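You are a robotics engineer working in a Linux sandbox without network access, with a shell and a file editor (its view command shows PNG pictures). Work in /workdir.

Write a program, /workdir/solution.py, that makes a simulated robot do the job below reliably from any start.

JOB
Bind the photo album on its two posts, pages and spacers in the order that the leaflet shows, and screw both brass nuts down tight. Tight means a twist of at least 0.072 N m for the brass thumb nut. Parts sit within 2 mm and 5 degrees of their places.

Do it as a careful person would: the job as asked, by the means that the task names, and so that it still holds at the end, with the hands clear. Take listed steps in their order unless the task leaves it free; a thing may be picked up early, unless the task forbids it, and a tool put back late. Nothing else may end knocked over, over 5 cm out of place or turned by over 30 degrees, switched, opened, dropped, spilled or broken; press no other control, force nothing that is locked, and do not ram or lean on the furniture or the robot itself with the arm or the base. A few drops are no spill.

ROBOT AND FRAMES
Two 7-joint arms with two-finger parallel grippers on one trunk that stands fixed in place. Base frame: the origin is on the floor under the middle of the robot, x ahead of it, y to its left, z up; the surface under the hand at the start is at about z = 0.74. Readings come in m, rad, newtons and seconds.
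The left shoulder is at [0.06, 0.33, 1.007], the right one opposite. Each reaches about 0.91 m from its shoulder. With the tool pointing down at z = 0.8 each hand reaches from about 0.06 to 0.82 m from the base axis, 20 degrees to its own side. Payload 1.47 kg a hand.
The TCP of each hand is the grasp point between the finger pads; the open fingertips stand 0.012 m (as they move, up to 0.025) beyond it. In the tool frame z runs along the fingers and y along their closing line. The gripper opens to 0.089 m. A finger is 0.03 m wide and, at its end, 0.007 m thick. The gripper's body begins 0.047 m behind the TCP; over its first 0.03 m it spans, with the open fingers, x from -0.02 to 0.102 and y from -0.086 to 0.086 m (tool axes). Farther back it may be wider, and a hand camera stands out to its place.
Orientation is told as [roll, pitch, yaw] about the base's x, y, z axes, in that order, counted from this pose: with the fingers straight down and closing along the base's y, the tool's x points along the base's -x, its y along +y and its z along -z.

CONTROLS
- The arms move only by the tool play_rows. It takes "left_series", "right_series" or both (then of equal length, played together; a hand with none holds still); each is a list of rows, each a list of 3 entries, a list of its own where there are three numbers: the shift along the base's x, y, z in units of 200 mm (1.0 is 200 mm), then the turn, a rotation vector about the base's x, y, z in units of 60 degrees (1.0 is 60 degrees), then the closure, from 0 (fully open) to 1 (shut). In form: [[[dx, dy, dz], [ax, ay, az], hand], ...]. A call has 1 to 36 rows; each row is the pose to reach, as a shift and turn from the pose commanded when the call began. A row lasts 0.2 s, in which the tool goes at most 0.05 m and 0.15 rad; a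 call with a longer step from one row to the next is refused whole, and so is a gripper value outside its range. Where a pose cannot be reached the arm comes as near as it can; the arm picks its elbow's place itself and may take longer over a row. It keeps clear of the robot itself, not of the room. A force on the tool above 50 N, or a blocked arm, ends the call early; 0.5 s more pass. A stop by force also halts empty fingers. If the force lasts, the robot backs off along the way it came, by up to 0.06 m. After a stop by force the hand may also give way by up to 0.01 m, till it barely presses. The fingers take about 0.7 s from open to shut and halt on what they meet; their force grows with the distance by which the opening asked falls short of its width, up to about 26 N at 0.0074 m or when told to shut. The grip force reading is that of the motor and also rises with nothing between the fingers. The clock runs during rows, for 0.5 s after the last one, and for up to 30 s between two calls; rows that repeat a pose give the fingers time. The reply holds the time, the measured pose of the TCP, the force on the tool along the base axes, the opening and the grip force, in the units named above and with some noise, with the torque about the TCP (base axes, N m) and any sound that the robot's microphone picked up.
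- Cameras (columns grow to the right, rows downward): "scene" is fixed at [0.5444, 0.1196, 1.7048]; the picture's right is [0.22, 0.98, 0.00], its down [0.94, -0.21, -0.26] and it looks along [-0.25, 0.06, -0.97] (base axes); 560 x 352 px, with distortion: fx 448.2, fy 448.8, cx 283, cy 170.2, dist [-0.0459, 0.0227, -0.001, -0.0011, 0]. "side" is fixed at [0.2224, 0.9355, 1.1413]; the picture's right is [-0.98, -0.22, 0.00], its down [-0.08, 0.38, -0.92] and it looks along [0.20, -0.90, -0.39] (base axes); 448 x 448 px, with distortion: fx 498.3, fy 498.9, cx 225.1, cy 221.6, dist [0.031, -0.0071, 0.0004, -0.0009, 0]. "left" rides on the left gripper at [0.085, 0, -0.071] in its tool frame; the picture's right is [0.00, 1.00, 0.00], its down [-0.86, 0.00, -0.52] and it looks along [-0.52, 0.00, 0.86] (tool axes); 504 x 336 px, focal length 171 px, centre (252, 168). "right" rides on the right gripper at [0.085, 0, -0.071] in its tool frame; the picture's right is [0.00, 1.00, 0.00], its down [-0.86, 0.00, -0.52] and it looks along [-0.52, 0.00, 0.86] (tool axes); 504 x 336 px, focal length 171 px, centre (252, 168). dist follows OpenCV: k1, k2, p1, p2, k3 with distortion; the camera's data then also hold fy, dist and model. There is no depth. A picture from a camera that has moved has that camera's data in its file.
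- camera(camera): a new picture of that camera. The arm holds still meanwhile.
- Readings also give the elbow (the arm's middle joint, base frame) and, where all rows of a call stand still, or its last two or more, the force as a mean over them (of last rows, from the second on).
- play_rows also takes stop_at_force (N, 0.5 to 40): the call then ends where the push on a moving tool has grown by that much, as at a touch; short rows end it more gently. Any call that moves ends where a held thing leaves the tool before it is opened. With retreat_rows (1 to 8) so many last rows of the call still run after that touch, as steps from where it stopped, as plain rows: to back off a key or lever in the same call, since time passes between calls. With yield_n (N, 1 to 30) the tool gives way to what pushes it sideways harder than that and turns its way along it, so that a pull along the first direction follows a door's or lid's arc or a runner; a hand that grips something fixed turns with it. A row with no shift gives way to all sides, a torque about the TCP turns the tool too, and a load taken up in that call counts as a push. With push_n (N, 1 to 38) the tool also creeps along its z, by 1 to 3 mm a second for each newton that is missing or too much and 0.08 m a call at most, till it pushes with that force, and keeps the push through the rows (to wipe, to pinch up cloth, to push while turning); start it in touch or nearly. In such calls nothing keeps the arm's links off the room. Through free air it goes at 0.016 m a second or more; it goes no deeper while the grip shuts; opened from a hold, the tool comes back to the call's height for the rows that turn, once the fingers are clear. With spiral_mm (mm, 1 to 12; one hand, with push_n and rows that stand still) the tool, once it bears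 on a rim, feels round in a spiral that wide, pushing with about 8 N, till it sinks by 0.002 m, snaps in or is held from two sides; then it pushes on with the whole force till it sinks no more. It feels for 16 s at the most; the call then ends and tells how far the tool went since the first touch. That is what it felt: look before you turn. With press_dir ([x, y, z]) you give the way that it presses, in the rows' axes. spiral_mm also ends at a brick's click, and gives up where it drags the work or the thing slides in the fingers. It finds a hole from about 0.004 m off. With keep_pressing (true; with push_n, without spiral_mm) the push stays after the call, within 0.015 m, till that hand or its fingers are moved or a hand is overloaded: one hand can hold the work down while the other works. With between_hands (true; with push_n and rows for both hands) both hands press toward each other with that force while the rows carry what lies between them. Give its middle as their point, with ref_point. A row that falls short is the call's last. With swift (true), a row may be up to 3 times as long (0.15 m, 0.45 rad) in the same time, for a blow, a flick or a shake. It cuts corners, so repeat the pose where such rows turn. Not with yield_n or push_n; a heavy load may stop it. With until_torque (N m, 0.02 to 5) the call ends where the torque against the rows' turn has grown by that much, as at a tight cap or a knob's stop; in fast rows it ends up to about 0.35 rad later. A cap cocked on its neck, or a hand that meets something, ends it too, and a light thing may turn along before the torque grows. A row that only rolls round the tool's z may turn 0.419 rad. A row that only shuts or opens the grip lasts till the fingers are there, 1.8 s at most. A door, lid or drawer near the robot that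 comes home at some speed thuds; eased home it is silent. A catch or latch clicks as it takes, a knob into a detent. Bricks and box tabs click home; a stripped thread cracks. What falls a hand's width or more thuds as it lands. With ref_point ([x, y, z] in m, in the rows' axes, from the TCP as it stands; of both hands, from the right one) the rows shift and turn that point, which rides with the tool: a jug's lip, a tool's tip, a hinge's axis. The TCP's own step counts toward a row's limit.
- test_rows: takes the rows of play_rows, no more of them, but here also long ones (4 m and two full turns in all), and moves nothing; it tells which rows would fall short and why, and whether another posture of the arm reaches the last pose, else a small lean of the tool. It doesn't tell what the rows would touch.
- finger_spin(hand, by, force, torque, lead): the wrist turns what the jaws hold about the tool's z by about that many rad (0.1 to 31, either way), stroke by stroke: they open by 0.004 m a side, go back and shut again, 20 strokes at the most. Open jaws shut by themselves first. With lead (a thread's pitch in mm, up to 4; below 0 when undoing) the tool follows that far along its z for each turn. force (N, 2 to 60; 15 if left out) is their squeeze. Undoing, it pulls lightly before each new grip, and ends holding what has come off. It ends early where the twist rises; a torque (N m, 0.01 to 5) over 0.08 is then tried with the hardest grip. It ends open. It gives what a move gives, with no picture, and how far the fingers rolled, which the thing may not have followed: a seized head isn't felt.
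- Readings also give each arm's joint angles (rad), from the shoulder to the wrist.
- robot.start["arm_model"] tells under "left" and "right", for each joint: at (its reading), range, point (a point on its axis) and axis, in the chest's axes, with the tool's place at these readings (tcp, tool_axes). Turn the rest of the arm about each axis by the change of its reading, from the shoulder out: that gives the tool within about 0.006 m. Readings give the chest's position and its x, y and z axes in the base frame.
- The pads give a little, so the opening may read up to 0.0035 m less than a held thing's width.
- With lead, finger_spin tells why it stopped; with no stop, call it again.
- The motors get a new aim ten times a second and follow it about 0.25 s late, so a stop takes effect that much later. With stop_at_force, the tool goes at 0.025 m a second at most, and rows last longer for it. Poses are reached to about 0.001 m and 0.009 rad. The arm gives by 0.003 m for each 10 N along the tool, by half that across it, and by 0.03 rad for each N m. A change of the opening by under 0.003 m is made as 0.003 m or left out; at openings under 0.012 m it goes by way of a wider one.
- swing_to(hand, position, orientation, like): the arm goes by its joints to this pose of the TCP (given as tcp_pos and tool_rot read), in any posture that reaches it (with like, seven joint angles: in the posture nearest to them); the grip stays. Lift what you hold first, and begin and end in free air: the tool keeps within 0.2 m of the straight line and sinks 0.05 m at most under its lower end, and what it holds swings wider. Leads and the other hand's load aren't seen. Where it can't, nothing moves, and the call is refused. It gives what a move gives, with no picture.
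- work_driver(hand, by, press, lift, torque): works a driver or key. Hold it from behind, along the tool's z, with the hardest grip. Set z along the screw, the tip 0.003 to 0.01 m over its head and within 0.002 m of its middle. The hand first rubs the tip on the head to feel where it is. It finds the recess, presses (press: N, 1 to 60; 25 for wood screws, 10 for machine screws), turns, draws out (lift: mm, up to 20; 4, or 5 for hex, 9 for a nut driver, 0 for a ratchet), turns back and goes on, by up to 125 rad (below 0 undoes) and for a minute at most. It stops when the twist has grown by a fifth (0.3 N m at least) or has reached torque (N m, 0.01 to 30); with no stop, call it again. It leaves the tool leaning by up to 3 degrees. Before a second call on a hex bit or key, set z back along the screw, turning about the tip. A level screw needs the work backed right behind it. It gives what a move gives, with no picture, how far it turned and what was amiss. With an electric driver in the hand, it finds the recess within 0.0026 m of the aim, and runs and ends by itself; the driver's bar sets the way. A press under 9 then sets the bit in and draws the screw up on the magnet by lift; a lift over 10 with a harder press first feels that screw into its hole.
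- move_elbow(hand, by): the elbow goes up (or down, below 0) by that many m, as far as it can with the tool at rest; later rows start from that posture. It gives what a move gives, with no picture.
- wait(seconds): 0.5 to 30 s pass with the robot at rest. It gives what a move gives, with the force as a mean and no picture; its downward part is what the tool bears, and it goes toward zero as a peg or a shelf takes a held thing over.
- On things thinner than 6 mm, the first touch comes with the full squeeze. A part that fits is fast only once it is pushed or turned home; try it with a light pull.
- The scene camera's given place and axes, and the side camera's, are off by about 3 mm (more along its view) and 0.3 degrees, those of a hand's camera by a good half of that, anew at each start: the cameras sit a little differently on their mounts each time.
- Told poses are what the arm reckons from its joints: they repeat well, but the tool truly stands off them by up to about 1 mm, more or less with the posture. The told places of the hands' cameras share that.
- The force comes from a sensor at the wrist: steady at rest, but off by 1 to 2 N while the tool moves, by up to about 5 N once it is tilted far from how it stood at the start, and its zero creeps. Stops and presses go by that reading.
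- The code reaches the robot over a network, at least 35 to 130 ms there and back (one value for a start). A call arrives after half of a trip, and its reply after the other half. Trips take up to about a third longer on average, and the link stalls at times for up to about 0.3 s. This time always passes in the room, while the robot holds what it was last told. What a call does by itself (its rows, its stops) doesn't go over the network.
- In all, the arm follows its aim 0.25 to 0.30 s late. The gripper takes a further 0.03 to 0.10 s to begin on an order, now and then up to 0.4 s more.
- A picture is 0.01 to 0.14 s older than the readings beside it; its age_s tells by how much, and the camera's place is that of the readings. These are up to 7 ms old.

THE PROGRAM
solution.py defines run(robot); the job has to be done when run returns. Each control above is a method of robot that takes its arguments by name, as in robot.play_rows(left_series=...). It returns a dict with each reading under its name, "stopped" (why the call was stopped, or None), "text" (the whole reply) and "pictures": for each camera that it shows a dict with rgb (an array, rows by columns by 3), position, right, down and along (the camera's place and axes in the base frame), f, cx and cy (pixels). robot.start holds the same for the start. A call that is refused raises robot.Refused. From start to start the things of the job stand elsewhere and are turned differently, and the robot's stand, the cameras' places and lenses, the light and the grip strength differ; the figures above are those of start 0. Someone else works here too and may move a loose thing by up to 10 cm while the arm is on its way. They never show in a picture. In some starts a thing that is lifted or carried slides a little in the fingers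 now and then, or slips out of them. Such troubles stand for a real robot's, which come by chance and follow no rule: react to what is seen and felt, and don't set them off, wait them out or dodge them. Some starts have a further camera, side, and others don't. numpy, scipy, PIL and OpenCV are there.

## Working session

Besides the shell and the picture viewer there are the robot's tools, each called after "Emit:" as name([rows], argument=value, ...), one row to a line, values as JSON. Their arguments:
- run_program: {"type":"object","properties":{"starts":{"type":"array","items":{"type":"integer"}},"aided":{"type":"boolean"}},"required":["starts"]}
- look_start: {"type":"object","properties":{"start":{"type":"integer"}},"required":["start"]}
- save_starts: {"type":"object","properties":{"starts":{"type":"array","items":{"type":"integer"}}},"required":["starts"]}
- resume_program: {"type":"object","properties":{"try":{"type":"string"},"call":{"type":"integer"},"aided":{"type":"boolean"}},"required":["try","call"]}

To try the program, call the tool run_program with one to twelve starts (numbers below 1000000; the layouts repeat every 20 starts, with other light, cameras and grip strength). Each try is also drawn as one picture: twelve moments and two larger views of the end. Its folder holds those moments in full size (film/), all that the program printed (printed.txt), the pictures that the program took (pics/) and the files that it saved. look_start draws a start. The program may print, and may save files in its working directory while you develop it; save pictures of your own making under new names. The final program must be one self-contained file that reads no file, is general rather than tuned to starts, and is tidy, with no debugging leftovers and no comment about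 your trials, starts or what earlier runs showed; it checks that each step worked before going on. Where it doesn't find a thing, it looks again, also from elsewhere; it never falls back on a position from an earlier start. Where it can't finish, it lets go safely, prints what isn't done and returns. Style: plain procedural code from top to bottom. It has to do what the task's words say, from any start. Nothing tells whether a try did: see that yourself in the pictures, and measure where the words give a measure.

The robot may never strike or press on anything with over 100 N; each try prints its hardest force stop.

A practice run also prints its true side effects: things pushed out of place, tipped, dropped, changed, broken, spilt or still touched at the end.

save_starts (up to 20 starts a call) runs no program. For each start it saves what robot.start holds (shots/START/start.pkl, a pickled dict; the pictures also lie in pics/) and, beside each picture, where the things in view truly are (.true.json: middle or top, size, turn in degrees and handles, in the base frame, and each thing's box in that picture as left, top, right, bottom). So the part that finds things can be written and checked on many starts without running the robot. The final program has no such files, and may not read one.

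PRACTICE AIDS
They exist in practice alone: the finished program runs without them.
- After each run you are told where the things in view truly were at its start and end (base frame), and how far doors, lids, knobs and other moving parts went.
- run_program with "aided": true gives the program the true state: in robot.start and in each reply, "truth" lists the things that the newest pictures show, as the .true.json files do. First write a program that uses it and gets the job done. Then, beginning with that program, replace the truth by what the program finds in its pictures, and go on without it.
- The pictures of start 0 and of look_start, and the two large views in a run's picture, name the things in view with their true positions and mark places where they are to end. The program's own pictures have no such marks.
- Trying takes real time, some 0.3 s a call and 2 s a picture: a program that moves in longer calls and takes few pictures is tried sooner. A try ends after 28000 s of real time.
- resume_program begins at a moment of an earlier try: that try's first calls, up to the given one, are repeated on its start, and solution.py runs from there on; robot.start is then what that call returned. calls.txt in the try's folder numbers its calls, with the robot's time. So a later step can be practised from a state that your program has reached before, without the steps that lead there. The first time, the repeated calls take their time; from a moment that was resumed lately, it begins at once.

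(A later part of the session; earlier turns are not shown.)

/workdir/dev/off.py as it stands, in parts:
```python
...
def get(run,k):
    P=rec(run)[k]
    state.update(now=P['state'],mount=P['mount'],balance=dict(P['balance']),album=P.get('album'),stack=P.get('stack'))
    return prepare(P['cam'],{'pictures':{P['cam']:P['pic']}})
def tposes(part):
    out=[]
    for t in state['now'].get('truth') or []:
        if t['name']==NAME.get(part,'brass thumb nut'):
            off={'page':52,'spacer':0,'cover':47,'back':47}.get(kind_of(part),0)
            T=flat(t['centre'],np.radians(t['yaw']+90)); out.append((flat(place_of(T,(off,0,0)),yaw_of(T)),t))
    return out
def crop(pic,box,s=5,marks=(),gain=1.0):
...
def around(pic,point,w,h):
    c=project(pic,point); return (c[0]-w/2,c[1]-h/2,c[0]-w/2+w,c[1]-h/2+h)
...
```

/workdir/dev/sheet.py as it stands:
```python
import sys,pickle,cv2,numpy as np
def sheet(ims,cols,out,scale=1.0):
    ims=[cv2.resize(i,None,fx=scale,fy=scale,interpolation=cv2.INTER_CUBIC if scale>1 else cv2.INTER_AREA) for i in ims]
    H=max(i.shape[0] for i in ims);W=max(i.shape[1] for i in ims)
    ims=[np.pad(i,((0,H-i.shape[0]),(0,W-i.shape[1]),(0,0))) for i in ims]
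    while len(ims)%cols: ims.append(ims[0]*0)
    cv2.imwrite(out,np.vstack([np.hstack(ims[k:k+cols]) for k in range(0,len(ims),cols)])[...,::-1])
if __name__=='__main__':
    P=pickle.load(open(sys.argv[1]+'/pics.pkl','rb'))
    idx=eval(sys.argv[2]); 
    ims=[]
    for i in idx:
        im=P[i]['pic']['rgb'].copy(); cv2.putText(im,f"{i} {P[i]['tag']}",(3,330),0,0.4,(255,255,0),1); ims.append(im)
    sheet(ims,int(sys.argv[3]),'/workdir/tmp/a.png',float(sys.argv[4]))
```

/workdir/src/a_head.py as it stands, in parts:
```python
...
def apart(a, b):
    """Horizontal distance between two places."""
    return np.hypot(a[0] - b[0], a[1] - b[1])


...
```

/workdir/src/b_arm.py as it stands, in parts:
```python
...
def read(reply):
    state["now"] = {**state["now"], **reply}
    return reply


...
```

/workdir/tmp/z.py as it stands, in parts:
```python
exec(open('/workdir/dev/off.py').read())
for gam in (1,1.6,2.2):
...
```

Emit:
run_program(starts=[0,1,2,3,4,5,6,7,8,9], aided=true)

```text
start 0: the program ran to its end; ended at 40 s after 29 calls; force stops 0; side effects: none; picture: runs/019_start0/film.png
truly, at the start (base frame, m): album back middle [0.398, 0.178, 0.76], turned 65.0 degrees; lake page middle [0.453, 0.33, 0.759], turned -90.0 degrees; spacer strip middle [0.48, 0.025, 0.757], turned -90.0 degrees; poppies page middle [0.317, 0.44, 0.759], turned -90.0 degrees; spacer strip middle [0.425, 0.025, 0.757], turned -90.0 degrees; sunset page middle [0.453, 0.44, 0.759], turned -90.0 degrees; spacer strip middle [0.37, 0.025, 0.757], turned -90.0 degrees; daisies page middle [0.317, 0.33, 0.759], turned -90.0 degrees; album cover middle [0.435, -0.09, 0.756], turned -90.0 degrees; brass thumb nut middle [0.304, -0.053, 0.754], turned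 -146.0 degrees; brass thumb nut middle [0.484, 0.099, 0.746], turned -150.0 degrees; album cover board middle [0.39, -0.035, 0.748], turned -90.0 degrees; cardboard base middle [0.411, -0.249, 0.745], turned 81.0 degrees; album page board middle [0.39, 0.385, 0.748], turned -90.0 degrees; photo album leaflet middle [0.675, 0.189, 0.873], turned -97.0 degrees
truly, at the end (base frame, m): album back middle [0.398, 0.178, 0.76], turned 65.0 degrees; lake page middle [0.453, 0.33, 0.759], turned -90.0 degrees; spacer strip middle [0.48, 0.025, 0.757], turned -90.0 degrees; poppies page middle [0.317, 0.44, 0.759], turned -90.0 degrees; spacer strip middle [0.425, 0.025, 0.757], turned -90.0 degrees; sunset page middle [0.453, 0.44, 0.759], turned -90.0 degrees; spacer strip middle [0.37, 0.025, 0.757], turned -90.0 degrees; daisies page middle [0.317, 0.33, 0.759], turned -90.0 degrees; album cover middle [0.435, -0.09, 0.756], turned -90.0 degrees; brass thumb nut middle [0.304, -0.053, 0.754], turned -146.0 degrees; brass thumb nut middle [0.484, 0.099, 0.746], turned -150.0 degrees; album cover board middle [0.39, -0.035, 0.748], turned -90.0 degrees; album page board middle [0.39, 0.385, 0.748], turned -90.0 degrees; photo album leaflet middle [0.675, 0.189, 0.873], turned -97.0 degrees; cardboard base middle [0.411, -0.249, 0.745], turned 81.0 degrees
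clock 40 cpu 0 pics 13

start 1: the program ran to its end; ended at 38 s after 28 calls; force stops 0; side effects: none; picture: runs/019_start1/film.png
truly, at the start (base frame, m): album back middle [0.465, 0.07, 0.76], turned 167.0 degrees; lake page middle [0.503, 0.23, 0.759], turned -90.0 degrees; spacer strip middle [0.535, -0.077, 0.757], turned -90.0 degrees; poppies page middle [0.367, 0.34, 0.759], turned -90.0 degrees; spacer strip middle [0.48, -0.077, 0.757], turned -90.0 degrees; sunset page middle [0.503, 0.34, 0.759], turned -90.0 degrees; spacer strip middle [0.425, -0.077, 0.757], turned -90.0 degrees; daisies page middle [0.367, 0.23, 0.759], turned -90.0 degrees; album cover middle [0.491, -0.192, 0.756], turned -90.0 degrees; brass thumb nut middle [0.337, -0.159, 0.754], turned 176.0 degrees; brass thumb nut middle [0.372, -0.239, 0.754], turned 34.0 degrees; cardboard base middle [0.426, -0.345, 0.745], turned 91.0 degrees; album page board middle [0.44, 0.285, 0.748], turned -90.0 degrees; album cover board middle [0.446, -0.137, 0.748], turned -90.0 degrees; photo album leaflet middle [0.744, 0.009, 0.873], turned -99.0 degrees
truly, at the end (base frame, m): album back middle [0.465, 0.07, 0.76], turned 167.0 degrees; lake page middle [0.503, 0.23, 0.759], turned -90.0 degrees; spacer strip middle [0.535, -0.077, 0.757], turned -90.0 degrees; poppies page middle [0.367, 0.34, 0.759], turned -90.0 degrees; spacer strip middle [0.48, -0.077, 0.757], turned -90.0 degrees; sunset page middle [0.503, 0.34, 0.759], turned -90.0 degrees; spacer strip middle [0.425, -0.077, 0.757], turned -90.0 degrees; daisies page middle [0.367, 0.23, 0.759], turned -90.0 degrees; album cover middle [0.491, -0.192, 0.756], turned -90.0 degrees; brass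 thumb nut middle [0.337, -0.159, 0.754], turned 176.0 degrees; brass thumb nut middle [0.372, -0.239, 0.754], turned 34.0 degrees; album cover board middle [0.446, -0.137, 0.748], turned -90.0 degrees; cardboard base middle [0.426, -0.345, 0.745], turned 91.0 degrees; album page board middle [0.44, 0.285, 0.748], turned -90.0 degrees; photo album leaflet middle [0.744, 0.009, 0.873], turned -99.0 degrees
clock 38 cpu 0 pics 13

start 2: the program ran to its end; ended at 41 s after 29 calls; force stops 0; side effects: none; picture: runs/019_start2/film.png
truly, at the start (base frame, m): album back middle [0.516, 0.128, 0.76], turned 28.0 degrees; lake page middle [0.553, 0.28, 0.759], turned -90.0 degrees; spacer strip middle [0.58, -0.025, 0.757], turned -90.0 degrees; poppies page middle [0.417, 0.39, 0.759], turned -90.0 degrees; spacer strip middle [0.525, -0.025, 0.757], turned -90.0 degrees; sunset page middle [0.553, 0.39, 0.759], turned -90.0 degrees; spacer strip middle [0.47, -0.025, 0.757], turned -90.0 degrees; daisies page middle [0.417, 0.28, 0.759], turned -90.0 degrees; album cover middle [0.535, -0.14, 0.756], turned -90.0 degrees; brass thumb nut middle [0.621, 0.036, 0.754], turned -89.0 degrees; brass thumb nut middle [0.328, -0.087, 0.746], turned 35.0 degrees; cardboard base middle [0.457, -0.292, 0.745], turned 95.0 degrees; album cover board middle [0.49, -0.085, 0.748], turned -90.0 degrees; album page board middle [0.49, 0.335, 0.748], turned -90.0 degrees; photo album leaflet middle [0.817, 0.067, 0.873], turned -106.0 degrees
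truly, at the end (base frame, m): album back middle [0.516, 0.128, 0.76], turned 28.0 degrees; lake page middle [0.553, 0.28, 0.759], turned -90.0 degrees; spacer strip middle [0.58, -0.025, 0.757], turned -90.0 degrees; poppies page middle [0.417, 0.39, 0.759], turned -90.0 degrees; spacer strip middle [0.525, -0.025, 0.757], turned -90.0 degrees; sunset page middle [0.553, 0.39, 0.759], turned -90.0 degrees; spacer strip middle [0.47, -0.025, 0.757], turned -90.0 degrees; daisies page middle [0.417, 0.28, 0.759], turned -90.0 degrees; album cover middle [0.535, -0.14, 0.756], turned -90.0 degrees; brass thumb nut middle [0.621, 0.036, 0.754], turned -89.0 degrees; brass thumb nut middle [0.328, -0.087, 0.746], turned 35.0 degrees; album cover board middle [0.49, -0.085, 0.748], turned -90.0 degrees; album page board middle [0.49, 0.335, 0.748], turned -90.0 degrees; cardboard base middle [0.457, -0.292, 0.745], turned 95.0 degrees
clock 41 cpu 0 pics 13

start 3: the program ran to its end; ended at 38 s after 28 calls; force stops 0; side effects: none; picture: runs/019_start3/film.png
truly, at the start (base frame, m): album back middle [0.415, 0.168, 0.76], turned -61.0 degrees; lake page middle [0.453, 0.33, 0.759], turned -90.0 degrees; spacer strip middle [0.494, 0.028, 0.757], turned -88.0 degrees; poppies page middle [0.317, 0.44, 0.759], turned -90.0 degrees; spacer strip middle [0.439, 0.025, 0.757], turned -88.0 degrees; sunset page middle [0.453, 0.44, 0.759], turned -90.0 degrees; spacer strip middle [0.384, 0.023, 0.757], turned -88.0 degrees; daisies page middle [0.317, 0.33, 0.759], turned -90.0 degrees; album cover middle [0.454, -0.089, 0.756], turned -88.0 degrees; brass thumb nut middle [0.299, -0.132, 0.754], turned -87.0 degrees; brass thumb nut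 middle [0.346, -0.123, 0.754], turned 176.0 degrees; photo album leaflet middle [0.713, 0.217, 0.873], turned -87.0 degrees; cardboard base middle [0.39, -0.239, 0.745], turned 90.0 degrees; album page board middle [0.39, 0.385, 0.748], turned -90.0 degrees; album cover board middle [0.407, -0.036, 0.748], turned -88.0 degrees
truly, at the end (base frame, m): album back middle [0.415, 0.168, 0.76], turned -61.0 degrees; lake page middle [0.453, 0.33, 0.759], turned -90.0 degrees; spacer strip middle [0.494, 0.028, 0.757], turned -88.0 degrees; poppies page middle [0.317, 0.44, 0.759], turned -90.0 degrees; spacer strip middle [0.439, 0.025, 0.757], turned -88.0 degrees; sunset page middle [0.453, 0.44, 0.759], turned -90.0 degrees; spacer strip middle [0.384, 0.023, 0.757], turned -88.0 degrees; daisies page middle [0.317, 0.33, 0.759], turned -90.0 degrees; album cover middle [0.454, -0.089, 0.756], turned -88.0 degrees; brass thumb nut middle [0.299, -0.132, 0.754], turned -87.0 degrees; brass thumb nut middle [0.346, -0.123, 0.754], turned 176.0 degrees; album cover board middle [0.407, -0.036, 0.748], turned -88.0 degrees; cardboard base middle [0.39, -0.239, 0.745], turned 90.0 degrees; album page board middle [0.39, 0.385, 0.748], turned -90.0 degrees; photo album leaflet middle [0.713, 0.217, 0.873], turned -87.0 degrees
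clock 38 cpu 0 pics 13

start 4: the program ran to its end; ended at 37 s after 28 calls; force stops 0; side effects: none; picture: runs/019_start4/film.png
truly, at the start (base frame, m): album back middle [0.567, 0.129, 0.76], turned -54.0 degrees; lake page middle [0.603, 0.28, 0.759], turned -90.0 degrees; spacer strip middle [0.644, -0.026, 0.757], turned -91.0 degrees; poppies page middle [0.467, 0.39, 0.759], turned -90.0 degrees; spacer strip middle [0.589, -0.026, 0.757], turned -91.0 degrees; sunset page middle [0.603, 0.39, 0.759], turned -90.0 degrees; spacer strip middle [0.534, -0.025, 0.757], turned -91.0 degrees; daisies page middle [0.467, 0.28, 0.759], turned -90.0 degrees; album cover middle [0.598, -0.141, 0.756], turned -91.0 degrees; brass thumb nut middle [0.403, -0.121, 0.747], turned -81.0 degrees; brass thumb nut middle [0.475, -0.07, 0.754], turned -179.0 degrees; album cover board middle [0.554, -0.086, 0.748], turned -91.0 degrees; album page board middle [0.54, 0.335, 0.748], turned -90.0 degrees; cardboard base middle [0.55, -0.3, 0.745], turned 95.0 degrees; photo album leaflet middle [0.855, 0.218, 0.873], turned -103.0 degrees
truly, at the end (base frame, m): album back middle [0.567, 0.129, 0.76], turned -54.0 degrees; lake page middle [0.603, 0.28, 0.759], turned -90.0 degrees; spacer strip middle [0.644, -0.026, 0.757], turned -91.0 degrees; poppies page middle [0.467, 0.39, 0.759], turned -90.0 degrees; spacer strip middle [0.589, -0.026, 0.757], turned -91.0 degrees; sunset page middle [0.603, 0.39, 0.759], turned -90.0 degrees; spacer strip middle [0.534, -0.025, 0.757], turned -91.0 degrees; daisies page middle [0.467, 0.28, 0.759], turned -90.0 degrees; album cover middle [0.598, -0.141, 0.756], turned -91.0 degrees; brass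 thumb nut middle [0.403, -0.121, 0.747], turned -81.0 degrees; brass thumb nut middle [0.475, -0.07, 0.754], turned -179.0 degrees; album cover board middle [0.554, -0.086, 0.748], turned -91.0 degrees; album page board middle [0.54, 0.335, 0.748], turned -90.0 degrees; cardboard base middle [0.55, -0.3, 0.745], turned 95.0 degrees; photo album leaflet middle [0.855, 0.218, 0.873], turned -103.0 degrees
clock 37 cpu 0 pics 13

start 5: the program ran to its end; ended at 40 s after 29 calls; force stops 0; side effects: none; picture: runs/019_start5/film.png
truly, at the start (base frame, m): album back middle [0.45, 0.171, 0.76], turned 42.0 degrees; lake page middle [0.503, 0.33, 0.759], turned -90.0 degrees; spacer strip middle [0.535, 0.023, 0.757], turned -89.0 degrees; poppies page middle [0.367, 0.44, 0.759], turned -90.0 degrees; spacer strip middle [0.48, 0.022, 0.757], turned -89.0 degrees; sunset page middle [0.503, 0.44, 0.759], turned -90.0 degrees; spacer strip middle [0.425, 0.021, 0.757], turned -89.0 degrees; daisies page middle [0.367, 0.33, 0.759], turned -90.0 degrees; album cover middle [0.491, -0.093, 0.756], turned -89.0 degrees; brass thumb nut middle [0.314, 0.024, 0.754], turned -80.0 degrees; brass thumb nut middle [0.361, -0.16, 0.754], turned -138.0 degrees; cardboard base middle [0.488, -0.25, 0.745], turned 89.0 degrees; album page board middle [0.44, 0.385, 0.748], turned -90.0 degrees; album cover board middle [0.446, -0.039, 0.748], turned -89.0 degrees; photo album leaflet middle [0.757, 0.08, 0.873], turned -105.0 degrees
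truly, at the end (base frame, m): album back middle [0.45, 0.171, 0.76], turned 42.0 degrees; lake page middle [0.503, 0.33, 0.759], turned -90.0 degrees; spacer strip middle [0.535, 0.023, 0.757], turned -89.0 degrees; poppies page middle [0.367, 0.44, 0.759], turned -90.0 degrees; spacer strip middle [0.48, 0.022, 0.757], turned -89.0 degrees; sunset page middle [0.503, 0.44, 0.759], turned -90.0 degrees; spacer strip middle [0.425, 0.021, 0.757], turned -89.0 degrees; daisies page middle [0.367, 0.33, 0.759], turned -90.0 degrees; album cover middle [0.491, -0.093, 0.756], turned -89.0 degrees; brass thumb nut middle [0.38, -0.031, 0.754], turned -75.0 degrees; brass thumb nut middle [0.361, -0.16, 0.754], turned -138.0 degrees; album cover board middle [0.446, -0.039, 0.748], turned -89.0 degrees; cardboard base middle [0.488, -0.25, 0.745], turned 89.0 degrees; album page board middle [0.44, 0.385, 0.748], turned -90.0 degrees
clock 40 cpu 0 pics 13

start 6: the program ran to its end; ended at 39 s after 29 calls; force stops 0; side effects: none; picture: runs/019_start6/film.png
truly, at the start (base frame, m): album back middle [0.383, 0.179, 0.76], turned -123.0 degrees; lake page middle [0.453, 0.33, 0.759], turned -90.0 degrees; spacer strip middle [0.48, 0.025, 0.757], turned -90.0 degrees; poppies page middle [0.317, 0.44, 0.759], turned -90.0 degrees; spacer strip middle [0.425, 0.025, 0.757], turned -90.0 degrees; sunset page middle [0.453, 0.44, 0.759], turned -90.0 degrees; spacer strip middle [0.37, 0.025, 0.757], turned -90.0 degrees; daisies page middle [0.317, 0.33, 0.759], turned -90.0 degrees; album cover middle [0.435, -0.09, 0.756], turned -90.0 degrees; brass thumb nut middle [0.339, 0.012, 0.754], turned 92.0 degrees; brass thumb nut middle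 [0.308, -0.039, 0.754], turned -5.0 degrees; album cover board middle [0.39, -0.035, 0.748], turned -90.0 degrees; cardboard base middle [0.451, -0.241, 0.745], turned 87.0 degrees; album page board middle [0.39, 0.385, 0.748], turned -90.0 degrees; photo album leaflet middle [0.712, 0.139, 0.873], turned -81.0 degrees
truly, at the end (base frame, m): album back middle [0.383, 0.179, 0.76], turned -123.0 degrees; lake page middle [0.453, 0.33, 0.759], turned -90.0 degrees; spacer strip middle [0.48, 0.025, 0.757], turned -90.0 degrees; poppies page middle [0.317, 0.44, 0.759], turned -90.0 degrees; spacer strip middle [0.425, 0.025, 0.757], turned -90.0 degrees; sunset page middle [0.453, 0.44, 0.759], turned -90.0 degrees; spacer strip middle [0.37, 0.025, 0.757], turned -90.0 degrees; daisies page middle [0.317, 0.33, 0.759], turned -90.0 degrees; album cover middle [0.435, -0.09, 0.756], turned -90.0 degrees; brass thumb nut middle [0.339, 0.012, 0.754], turned 92.0 degrees; brass thumb nut middle [0.308, -0.039, 0.754], turned -5.0 degrees; album cover board middle [0.39, -0.035, 0.748], turned -90.0 degrees; album page board middle [0.39, 0.385, 0.748], turned -90.0 degrees; cardboard base middle [0.451, -0.241, 0.745], turned 87.0 degrees; photo album leaflet middle [0.712, 0.139, 0.873], turned -81.0 degrees
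clock 38 cpu 0 pics 13

start 7: the program ran to its end; ended at 38 s after 28 calls; force stops 0; side effects: none; picture: runs/019_start7/film.png
truly, at the start (base frame, m): album back middle [0.442, 0.12, 0.76], turned -83.0 degrees; lake page middle [0.553, 0.28, 0.759], turned -90.0 degrees; spacer strip middle [0.578, -0.021, 0.757], turned -87.0 degrees; poppies page middle [0.417, 0.39, 0.759], turned -90.0 degrees; spacer strip middle [0.523, -0.024, 0.757], turned -87.0 degrees; sunset page middle [0.553, 0.39, 0.759], turned -90.0 degrees; spacer strip middle [0.468, -0.027, 0.757], turned -87.0 degrees; daisies page middle [0.417, 0.28, 0.759], turned -90.0 degrees; album cover middle [0.539, -0.138, 0.756], turned -87.0 degrees; brass thumb nut middle [0.536, -0.083, 0.754], turned 169.0 degrees; brass thumb nut middle [0.432, -0.174, 0.754], turned -129.0 degrees; cardboard base middle [0.44, -0.296, 0.745], turned 90.0 degrees; album cover board middle [0.491, -0.086, 0.748], turned -87.0 degrees; album page board middle [0.49, 0.335, 0.748], turned -90.0 degrees; photo album leaflet middle [0.776, 0.136, 0.873], turned -89.0 degrees
truly, at the end (base frame, m): album back middle [0.442, 0.12, 0.76], turned -83.0 degrees; lake page middle [0.553, 0.28, 0.759], turned -90.0 degrees; spacer strip middle [0.578, -0.021, 0.757], turned -87.0 degrees; poppies page middle [0.417, 0.39, 0.759], turned -90.0 degrees; spacer strip middle [0.523, -0.024, 0.757], turned -87.0 degrees; sunset page middle [0.553, 0.39, 0.759], turned -90.0 degrees; spacer strip middle [0.468, -0.027, 0.757], turned -87.0 degrees; daisies page middle [0.417, 0.28, 0.759], turned -90.0 degrees; album cover middle [0.539, -0.138, 0.756], turned -87.0 degrees; brass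 thumb nut middle [0.536, -0.083, 0.754], turned 169.0 degrees; brass thumb nut middle [0.432, -0.174, 0.754], turned -129.0 degrees; album cover board middle [0.491, -0.086, 0.748], turned -87.0 degrees; cardboard base middle [0.44, -0.296, 0.745], turned 90.0 degrees; album page board middle [0.49, 0.335, 0.748], turned -90.0 degrees; photo album leaflet middle [0.776, 0.136, 0.873], turned -89.0 degrees
clock 38 cpu 0 pics 13

start 8: the program ran to its end; ended at 39 s after 29 calls; force stops 0; side effects: none; picture: runs/019_start8/film.png
truly, at the start (base frame, m): album back middle [0.535, 0.196, 0.76], turned -98.0 degrees; lake page middle [0.553, 0.33, 0.759], turned -90.0 degrees; spacer strip middle [0.58, 0.025, 0.757], turned -90.0 degrees; poppies page middle [0.417, 0.44, 0.759], turned -90.0 degrees; spacer strip middle [0.525, 0.025, 0.757], turned -90.0 degrees; sunset page middle [0.553, 0.44, 0.759], turned -90.0 degrees; spacer strip middle [0.47, 0.025, 0.757], turned -90.0 degrees; daisies page middle [0.417, 0.33, 0.759], turned -90.0 degrees; album cover middle [0.535, -0.09, 0.756], turned -90.0 degrees; brass thumb nut middle [0.487, -0.033, 0.754], turned 131.0 degrees; brass thumb nut middle [0.378, -0.158, 0.754], turned -140.0 degrees; cardboard base middle [0.532, -0.249, 0.745], turned 84.0 degrees; album cover board middle [0.49, -0.035, 0.748], turned -90.0 degrees; album page board middle [0.49, 0.385, 0.748], turned -90.0 degrees; photo album leaflet middle [0.784, 0.092, 0.873], turned -94.0 degrees
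truly, at the end (base frame, m): album back middle [0.535, 0.196, 0.76], turned -98.0 degrees; lake page middle [0.553, 0.33, 0.759], turned -90.0 degrees; spacer strip middle [0.58, 0.025, 0.757], turned -90.0 degrees; poppies page middle [0.417, 0.44, 0.759], turned -90.0 degrees; spacer strip middle [0.525, 0.025, 0.757], turned -90.0 degrees; sunset page middle [0.553, 0.44, 0.759], turned -90.0 degrees; spacer strip middle [0.47, 0.025, 0.757], turned -90.0 degrees; daisies page middle [0.417, 0.33, 0.759], turned -90.0 degrees; album cover middle [0.535, -0.09, 0.756], turned -90.0 degrees; brass thumb nut middle [0.424, -0.049, 0.754], turned 133.0 degrees; brass thumb nut middle [0.378, -0.158, 0.754], turned -140.0 degrees; album cover board middle [0.49, -0.035, 0.748], turned -90.0 degrees; cardboard base middle [0.532, -0.249, 0.745], turned 84.0 degrees; album page board middle [0.49, 0.385, 0.748], turned -90.0 degrees
clock 39 cpu 0 pics 13

start 9: the program ran to its end; ended at 40 s after 28 calls; force stops 0; side effects: none; picture: runs/019_start9/film.png
truly, at the start (base frame, m): album back middle [0.48, 0.055, 0.76], turned 80.0 degrees; lake page middle [0.503, 0.23, 0.759], turned -90.0 degrees; spacer strip middle [0.53, -0.075, 0.757], turned -90.0 degrees; poppies page middle [0.367, 0.34, 0.759], turned -90.0 degrees; spacer strip middle [0.475, -0.075, 0.757], turned -90.0 degrees; sunset page middle [0.503, 0.34, 0.759], turned -90.0 degrees; spacer strip middle [0.42, -0.075, 0.757], turned -90.0 degrees; daisies page middle [0.367, 0.23, 0.759], turned -90.0 degrees; album cover middle [0.485, -0.19, 0.756], turned -90.0 degrees; brass thumb nut middle [0.328, -0.095, 0.754], turned 142.0 degrees; brass thumb nut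 middle [0.379, -0.282, 0.746], turned -167.0 degrees; cardboard base middle [0.447, -0.348, 0.745], turned 93.0 degrees; album cover board middle [0.44, -0.135, 0.748], turned -90.0 degrees; album page board middle [0.44, 0.285, 0.748], turned -90.0 degrees; photo album leaflet middle [0.72, 0.016, 0.873], turned -89.0 degrees
truly, at the end (base frame, m): album back middle [0.48, 0.055, 0.76], turned 80.0 degrees; lake page middle [0.503, 0.23, 0.759], turned -90.0 degrees; spacer strip middle [0.53, -0.075, 0.757], turned -90.0 degrees; poppies page middle [0.367, 0.34, 0.759], turned -90.0 degrees; spacer strip middle [0.475, -0.075, 0.757], turned -90.0 degrees; sunset page middle [0.503, 0.34, 0.759], turned -90.0 degrees; spacer strip middle [0.42, -0.075, 0.757], turned -90.0 degrees; daisies page middle [0.367, 0.23, 0.759], turned -90.0 degrees; album cover middle [0.485, -0.19, 0.756], turned -90.0 degrees; brass thumb nut middle [0.328, -0.095, 0.754], turned 142.0 degrees; brass thumb nut middle [0.379, -0.282, 0.746], turned -167.0 degrees; cardboard base middle [0.447, -0.348, 0.745], turned 93.0 degrees; album cover board middle [0.44, -0.135, 0.748], turned -90.0 degrees; album page board middle [0.44, 0.285, 0.748], turned -90.0 degrees; photo album leaflet middle [0.72, 0.016, 0.873], turned -89.0 degrees
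clock 40 cpu 0 pics 13
```

Emit:
run_program(starts=[10,11,14,16,17,18,19], aided=true)

```text
start 10: the program ran to its end; ended at 20 s after 16 calls; force stops 0; side effects: none; picture: runs/020_start10/film.png
truly, at the start (base frame, m): album back middle [0.379, 0.067, 0.76], turned -118.0 degrees; lake page middle [0.529, 0.237, 0.759], turned -87.0 degrees; spacer strip middle [0.53, -0.075, 0.757], turned -90.0 degrees; poppies page middle [0.388, 0.34, 0.759], turned -87.0 degrees; spacer strip middle [0.475, -0.075, 0.757], turned -90.0 degrees; sunset page middle [0.524, 0.347, 0.759], turned -87.0 degrees; spacer strip middle [0.42, -0.075, 0.757], turned -90.0 degrees; daisies page middle [0.393, 0.23, 0.759], turned -87.0 degrees; album cover middle [0.485, -0.19, 0.756], turned -90.0 degrees; brass thumb nut middle [0.305, -0.252, 0.754], turned -122.0 degrees; brass thumb nut middle [0.563, 0.001, 0.747], turned 7.0 degrees; cardboard base middle [0.461, -0.343, 0.745], turned 90.0 degrees; album cover board middle [0.44, -0.135, 0.748], turned -90.0 degrees; album page board middle [0.463, 0.289, 0.748], turned -87.0 degrees; photo album leaflet middle [0.745, 0.147, 0.873], turned -97.0 degrees
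truly, at the end (base frame, m): album back middle [0.379, 0.067, 0.76], turned -118.0 degrees; lake page middle [0.529, 0.237, 0.759], turned -87.0 degrees; spacer strip middle [0.53, -0.075, 0.757], turned -90.0 degrees; poppies page middle [0.388, 0.34, 0.759], turned -87.0 degrees; spacer strip middle [0.475, -0.075, 0.757], turned -90.0 degrees; sunset page middle [0.524, 0.347, 0.759], turned -87.0 degrees; spacer strip middle [0.42, -0.075, 0.757], turned -90.0 degrees; daisies page middle [0.393, 0.23, 0.759], turned -87.0 degrees; album cover middle [0.485, -0.19, 0.756], turned -90.0 degrees; brass thumb nut middle [0.305, -0.252, 0.754], turned -122.0 degrees; brass thumb nut middle [0.563, 0.001, 0.747], turned 7.0 degrees; cardboard base middle [0.461, -0.343, 0.745], turned 90.0 degrees; album cover board middle [0.44, -0.135, 0.748], turned -90.0 degrees; album page board middle [0.463, 0.289, 0.748], turned -87.0 degrees; photo album leaflet middle [0.745, 0.147, 0.873], turned -97.0 degrees
Traceback (most recent call last):
  File "solution.py", line 923, in run
    try: _run(_Proxy(robot))
         ~~~~^^^^^^^^^^^^^^^
  File "solution.py", line 838, in run
    move(h,tool([*(n+x*d)[:2],TABLE+0.068],yaw)); look(h)
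    ~~~~^^^^^^^^^^^^^^^^^^^^^^^^^^^^^^^^^^^^^^^^
  File "solution.py", line 237, in move
    return any(play(hand, poses[first:first + batch] + [goal] * (first + batch >= count), **options)
  File "solution.py", line 237, in <genexpr>
    return any(play(hand, poses[first:first + batch] + [goal] * (first + batch >= count), **options)
               ~~~~^^^^^^^^^^^^^^^^^^^^^^^^^^^^^^^^^^^^^^^^^^^^^^^^^^^^^^^^^^^^^^^^^^^^^^^^^^^^^^^^^
  File "solution.py", line 219, in play
    raise Failed(stopped or "the %s arm fell short" % hand)
<run_path>.Failed: stopped in row 2 (right hand): the arm was blocked (forearm on something outside); the commanded pose is now the measured one

clock 20 cpu 0 pics 7

start 11: the program ran to its end; ended at 39 s after 29 calls; force stops 0; side effects: none; picture: runs/020_start11/film.png
truly, at the start (base frame, m): album back middle [0.548, 0.169, 0.76], turned 151.0 degrees; lake page middle [0.553, 0.33, 0.759], turned -90.0 degrees; spacer strip middle [0.58, 0.025, 0.757], turned -90.0 degrees; poppies page middle [0.417, 0.44, 0.759], turned -90.0 degrees; spacer strip middle [0.525, 0.025, 0.757], turned -90.0 degrees; sunset page middle [0.553, 0.44, 0.759], turned -90.0 degrees; spacer strip middle [0.47, 0.025, 0.757], turned -90.0 degrees; daisies page middle [0.417, 0.33, 0.759], turned -90.0 degrees; album cover middle [0.535, -0.09, 0.756], turned -90.0 degrees; brass thumb nut middle [0.43, -0.126, 0.754], turned 15.0 degrees; brass thumb nut middle [0.352, 0.098, 0.746], turned 16.0 degrees; album cover board middle [0.49, -0.035, 0.748], turned -90.0 degrees; cardboard base middle [0.475, -0.245, 0.745], turned 94.0 degrees; album page board middle [0.49, 0.385, 0.748], turned -90.0 degrees
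truly, at the end (base frame, m): album back middle [0.548, 0.169, 0.76], turned 151.0 degrees; lake page middle [0.553, 0.33, 0.759], turned -90.0 degrees; spacer strip middle [0.58, 0.025, 0.757], turned -90.0 degrees; poppies page middle [0.417, 0.44, 0.759], turned -90.0 degrees; spacer strip middle [0.525, 0.025, 0.757], turned -90.0 degrees; sunset page middle [0.553, 0.44, 0.759], turned -90.0 degrees; spacer strip middle [0.47, 0.025, 0.757], turned -90.0 degrees; daisies page middle [0.417, 0.33, 0.759], turned -90.0 degrees; album cover middle [0.535, -0.09, 0.756], turned -90.0 degrees; brass thumb nut middle [0.43, -0.126, 0.754], turned 15.0 degrees; brass thumb nut middle [0.352, 0.098, 0.746], turned 16.0 degrees; album cover board middle [0.49, -0.035, 0.748], turned -90.0 degrees; album page board middle [0.49, 0.385, 0.748], turned -90.0 degrees; cardboard base middle [0.475, -0.245, 0.745], turned 94.0 degrees
clock 39 cpu 0 pics 13

start 14: the program ran to its end; ended at 42 s after 31 calls; force stops 0; side effects: none; picture: runs/020_start14/film.png
truly, at the start (base frame, m): album back middle [0.423, 0.039, 0.76], turned 114.0 degrees; lake page middle [0.503, 0.18, 0.759], turned -90.0 degrees; spacer strip middle [0.53, -0.125, 0.757], turned -90.0 degrees; poppies page middle [0.367, 0.29, 0.759], turned -90.0 degrees; spacer strip middle [0.475, -0.125, 0.757], turned -90.0 degrees; sunset page middle [0.503, 0.29, 0.759], turned -90.0 degrees; spacer strip middle [0.42, -0.125, 0.757], turned -90.0 degrees; daisies page middle [0.367, 0.18, 0.759], turned -90.0 degrees; album cover middle [0.485, -0.24, 0.756], turned -90.0 degrees; brass thumb nut middle [0.29, -0.208, 0.746], turned -121.0 degrees; brass thumb nut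 middle [0.293, -0.297, 0.746], turned 26.0 degrees; album page board middle [0.44, 0.235, 0.748], turned -90.0 degrees; album cover board middle [0.44, -0.185, 0.748], turned -90.0 degrees; photo album leaflet middle [0.767, 0.028, 0.873], turned -106.0 degrees; cardboard base middle [0.454, -0.4, 0.745], turned 89.0 degrees
truly, at the end (base frame, m): album back middle [0.423, 0.039, 0.76], turned 114.0 degrees; lake page middle [0.503, 0.18, 0.759], turned -90.0 degrees; spacer strip middle [0.53, -0.125, 0.757], turned -90.0 degrees; poppies page middle [0.367, 0.29, 0.759], turned -90.0 degrees; spacer strip middle [0.475, -0.125, 0.757], turned -90.0 degrees; sunset page middle [0.503, 0.29, 0.759], turned -90.0 degrees; spacer strip middle [0.42, -0.125, 0.757], turned -90.0 degrees; daisies page middle [0.367, 0.18, 0.759], turned -90.0 degrees; album cover middle [0.485, -0.24, 0.756], turned -90.0 degrees; brass thumb nut middle [0.29, -0.208, 0.746], turned -121.0 degrees; brass thumb nut middle [0.293, -0.297, 0.746], turned 26.0 degrees; album cover board middle [0.44, -0.185, 0.748], turned -90.0 degrees; cardboard base middle [0.454, -0.4, 0.745], turned 89.0 degrees; album page board middle [0.44, 0.235, 0.748], turned -90.0 degrees
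clock 42 cpu 0 pics 13

start 16: the program ran to its end; ended at 39 s after 28 calls; force stops 0; side effects: none; picture: runs/020_start16/film.png
truly, at the start (base frame, m): album back middle [0.475, 0.123, 0.76], turned -98.0 degrees; lake page middle [0.553, 0.28, 0.759], turned -90.0 degrees; spacer strip middle [0.58, -0.025, 0.757], turned -90.0 degrees; poppies page middle [0.417, 0.39, 0.759], turned -90.0 degrees; spacer strip middle [0.525, -0.025, 0.757], turned -90.0 degrees; sunset page middle [0.553, 0.39, 0.759], turned -90.0 degrees; spacer strip middle [0.47, -0.025, 0.757], turned -90.0 degrees; daisies page middle [0.417, 0.28, 0.759], turned -90.0 degrees; album cover middle [0.535, -0.14, 0.756], turned -90.0 degrees; brass thumb nut middle [0.327, -0.137, 0.746], turned 146.0 degrees; brass thumb nut middle [0.405, -0.168, 0.754], turned 60.0 degrees; album page board middle [0.49, 0.335, 0.748], turned -90.0 degrees; album cover board middle [0.49, -0.085, 0.748], turned -90.0 degrees; cardboard base middle [0.515, -0.296, 0.745], turned 83.0 degrees; photo album leaflet middle [0.776, 0.051, 0.873], turned -86.0 degrees
truly, at the end (base frame, m): album back middle [0.475, 0.123, 0.76], turned -98.0 degrees; lake page middle [0.553, 0.28, 0.759], turned -90.0 degrees; spacer strip middle [0.58, -0.025, 0.757], turned -90.0 degrees; poppies page middle [0.417, 0.39, 0.759], turned -90.0 degrees; spacer strip middle [0.525, -0.025, 0.757], turned -90.0 degrees; sunset page middle [0.553, 0.39, 0.759], turned -90.0 degrees; spacer strip middle [0.47, -0.025, 0.757], turned -90.0 degrees; daisies page middle [0.417, 0.28, 0.759], turned -90.0 degrees; album cover middle [0.535, -0.14, 0.756], turned -90.0 degrees; brass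 thumb nut middle [0.327, -0.137, 0.746], turned 146.0 degrees; brass thumb nut middle [0.405, -0.168, 0.754], turned 60.0 degrees; album cover board middle [0.49, -0.085, 0.748], turned -90.0 degrees; cardboard base middle [0.515, -0.296, 0.745], turned 83.0 degrees; album page board middle [0.49, 0.335, 0.748], turned -90.0 degrees; photo album leaflet middle [0.776, 0.051, 0.873], turned -86.0 degrees
clock 39 cpu 0 pics 13

start 17: the program ran to its end; ended at 36 s after 28 calls; force stops 0; side effects: none; picture: runs/020_start17/film.png
truly, at the start (base frame, m): album back middle [0.341, 0.025, 0.76], turned 18.0 degrees; lake page middle [0.453, 0.18, 0.759], turned -90.0 degrees; spacer strip middle [0.48, -0.125, 0.757], turned -90.0 degrees; poppies page middle [0.317, 0.29, 0.759], turned -90.0 degrees; spacer strip middle [0.425, -0.125, 0.757], turned -90.0 degrees; sunset page middle [0.453, 0.29, 0.759], turned -90.0 degrees; spacer strip middle [0.37, -0.125, 0.757], turned -90.0 degrees; daisies page middle [0.317, 0.18, 0.759], turned -90.0 degrees; album cover middle [0.435, -0.24, 0.756], turned -90.0 degrees; brass thumb nut middle [0.426, -0.175, 0.754], turned -164.0 degrees; brass thumb nut middle [0.42, -0.32, 0.746], turned 138.0 degrees; cardboard base middle [0.438, -0.394, 0.745], turned 90.0 degrees; album cover board middle [0.39, -0.185, 0.748], turned -90.0 degrees; album page board middle [0.39, 0.235, 0.748], turned -90.0 degrees; photo album leaflet middle [0.716, -0.04, 0.873], turned -90.0 degrees
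truly, at the end (base frame, m): album back middle [0.341, 0.025, 0.76], turned 18.0 degrees; lake page middle [0.453, 0.18, 0.759], turned -90.0 degrees; spacer strip middle [0.48, -0.125, 0.757], turned -90.0 degrees; poppies page middle [0.317, 0.29, 0.759], turned -90.0 degrees; spacer strip middle [0.425, -0.125, 0.757], turned -90.0 degrees; sunset page middle [0.453, 0.29, 0.759], turned -90.0 degrees; spacer strip middle [0.37, -0.125, 0.757], turned -90.0 degrees; daisies page middle [0.317, 0.18, 0.759], turned -90.0 degrees; album cover middle [0.435, -0.24, 0.756], turned -90.0 degrees; brass thumb nut middle [0.426, -0.175, 0.754], turned -164.0 degrees; brass thumb nut middle [0.42, -0.32, 0.746], turned 138.0 degrees; cardboard base middle [0.438, -0.394, 0.745], turned 90.0 degrees; album cover board middle [0.39, -0.185, 0.748], turned -90.0 degrees; album page board middle [0.39, 0.235, 0.748], turned -90.0 degrees; photo album leaflet middle [0.716, -0.04, 0.873], turned -90.0 degrees
clock 36 cpu 0 pics 13

start 18: the program ran to its end; ended at 41 s after 29 calls; force stops 0; side effects: none; picture: runs/020_start18/film.png
truly, at the start (base frame, m): album back middle [0.418, 0.17, 0.76], turned 56.0 degrees; lake page middle [0.553, 0.33, 0.759], turned -90.0 degrees; spacer strip middle [0.591, 0.018, 0.757], turned -92.0 degrees; poppies page middle [0.417, 0.44, 0.759], turned -90.0 degrees; spacer strip middle [0.536, 0.019, 0.757], turned -92.0 degrees; sunset page middle [0.553, 0.44, 0.759], turned -90.0 degrees; spacer strip middle [0.481, 0.021, 0.757], turned -92.0 degrees; daisies page middle [0.417, 0.33, 0.759], turned -90.0 degrees; album cover middle [0.542, -0.096, 0.756], turned -92.0 degrees; brass thumb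 nut middle [0.438, 0.043, 0.754], turned -11.0 degrees; brass thumb nut middle [0.364, 0.086, 0.754], turned 27.0 degrees; album cover board middle [0.499, -0.04, 0.748], turned -92.0 degrees; cardboard base middle [0.478, -0.246, 0.745], turned 88.0 degrees; album page board middle [0.49, 0.385, 0.748], turned -90.0 degrees
truly, at the end (base frame, m): album back middle [0.418, 0.17, 0.76], turned 56.0 degrees; lake page middle [0.553, 0.33, 0.759], turned -90.0 degrees; spacer strip middle [0.591, 0.018, 0.757], turned -92.0 degrees; poppies page middle [0.417, 0.44, 0.759], turned -90.0 degrees; spacer strip middle [0.536, 0.019, 0.757], turned -92.0 degrees; sunset page middle [0.553, 0.44, 0.759], turned -90.0 degrees; spacer strip middle [0.481, 0.021, 0.757], turned -92.0 degrees; daisies page middle [0.417, 0.33, 0.759], turned -90.0 degrees; album cover middle [0.542, -0.096, 0.756], turned -92.0 degrees; brass thumb nut middle [0.438, 0.043, 0.754], turned -11.0 degrees; brass thumb nut middle [0.364, 0.086, 0.754], turned 27.0 degrees; album cover board middle [0.499, -0.04, 0.748], turned -92.0 degrees; album page board middle [0.49, 0.385, 0.748], turned -90.0 degrees; cardboard base middle [0.478, -0.246, 0.745], turned 88.0 degrees; photo album leaflet middle [0.806, 0.206, 0.873], turned -82.0 degrees
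clock 40 cpu 0 pics 13

start 19: the program ran to its end; ended at 28 s after 21 calls; force stops 0; side effects: none; picture: runs/020_start19/film.png
truly, at the start (base frame, m): album back middle [0.438, 0.122, 0.76], turned -19.0 degrees; lake page middle [0.453, 0.28, 0.759], turned -90.0 degrees; spacer strip middle [0.48, -0.025, 0.757], turned -90.0 degrees; poppies page middle [0.317, 0.39, 0.759], turned -90.0 degrees; spacer strip middle [0.425, -0.025, 0.757], turned -90.0 degrees; sunset page middle [0.453, 0.39, 0.759], turned -90.0 degrees; spacer strip middle [0.37, -0.025, 0.757], turned -90.0 degrees; daisies page middle [0.317, 0.28, 0.759], turned -90.0 degrees; album cover middle [0.435, -0.14, 0.756], turned -90.0 degrees; brass thumb nut middle [0.349, -0.151, 0.754], turned 134.0 degrees; brass thumb nut middle [0.292, -0.232, 0.746], turned 34.0 degrees; photo album leaflet middle [0.672, 0.159, 0.873], turned -87.0 degrees; cardboard base middle [0.373, -0.298, 0.745], turned 91.0 degrees; album page board middle [0.39, 0.335, 0.748], turned -90.0 degrees; album cover board middle [0.39, -0.085, 0.748], turned -90.0 degrees
truly, at the end (base frame, m): album back middle [0.438, 0.122, 0.76], turned -19.0 degrees; lake page middle [0.453, 0.28, 0.759], turned -90.0 degrees; spacer strip middle [0.48, -0.025, 0.757], turned -90.0 degrees; poppies page middle [0.317, 0.39, 0.759], turned -90.0 degrees; spacer strip middle [0.425, -0.025, 0.757], turned -90.0 degrees; sunset page middle [0.453, 0.39, 0.759], turned -90.0 degrees; spacer strip middle [0.37, -0.025, 0.757], turned -90.0 degrees; daisies page middle [0.317, 0.28, 0.759], turned -90.0 degrees; album cover middle [0.435, -0.14, 0.756], turned -90.0 degrees; brass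 thumb nut middle [0.349, -0.151, 0.754], turned 134.0 degrees; brass thumb nut middle [0.292, -0.232, 0.746], turned 34.0 degrees; cardboard base middle [0.373, -0.298, 0.745], turned 91.0 degrees; album cover board middle [0.39, -0.085, 0.748], turned -90.0 degrees; album page board middle [0.39, 0.335, 0.748], turned -90.0 degrees; photo album leaflet middle [0.672, 0.159, 0.873], turned -87.0 degrees
Traceback (most recent call last):
  File "solution.py", line 923, in run
    try: _run(_Proxy(robot))
         ~~~~^^^^^^^^^^^^^^^
  File "solution.py", line 838, in run
    move(h,tool([*(n+x*d)[:2],TABLE+0.068],yaw)); look(h)
    ~~~~^^^^^^^^^^^^^^^^^^^^^^^^^^^^^^^^^^^^^^^^
  File "solution.py", line 237, in move
    return any(play(hand, poses[first:first + batch] + [goal] * (first + batch >= count), **options)
  File "solution.py", line 237, in <genexpr>
    return any(play(hand, poses[first:first + batch] + [goal] * (first + batch >= count), **options)
               ~~~~^^^^^^^^^^^^^^^^^^^^^^^^^^^^^^^^^^^^^^^^^^^^^^^^^^^^^^^^^^^^^^^^^^^^^^^^^^^^^^^^^
  File "solution.py", line 219, in play
    raise Failed(stopped or "the %s arm fell short" % hand)
<run_path>.Failed: stopped in row 2 (right hand): the arm was blocked (forearm on something outside); the commanded pose is now the measured one

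clock 28 cpu 0 pics 9
```

```bash
cd /workdir && cat > tmp/n1.py <<'E'
exec(open('/workdir/dev/off.py').read())
ims=[]
for run,first in (('019_start0',3),('019_start0',8),('019_start2',3),('019_start2',8),('019_start4',3),('019_start4',8),('019_start9',3),('019_start9',8),('020_start10',3),('020_start10',8),('020_start16',3),('020_start16',8),('020_start19',3),('020_start19',8)):
    for k in range(first,first+5):
        pic=get(run,k)
        n=min([t[1] for t in tposes('nut')],key=lambda t:apart(t['centre'],pic['tool'][:3,3]))
        im=crop(pic,around(pic,n['centre'],44,44),4)
        cv2.putText(im,f"{run[9:]} {k} t{n['tilt']} z{n['centre'][2]}",(2,12),0,0.4,(255,0,0),1); ims.append(im)
sheet(ims,10,'/workdir/tmp/a.png')
E
python3 tmp/n1.py
```

```text
Traceback (most recent call last):
  File "/workdir/tmp/n1.py", line 5, in <module>
    pic=get(run,k)
  File "<string>", line 15, in get
IndexError: list index out of range
```

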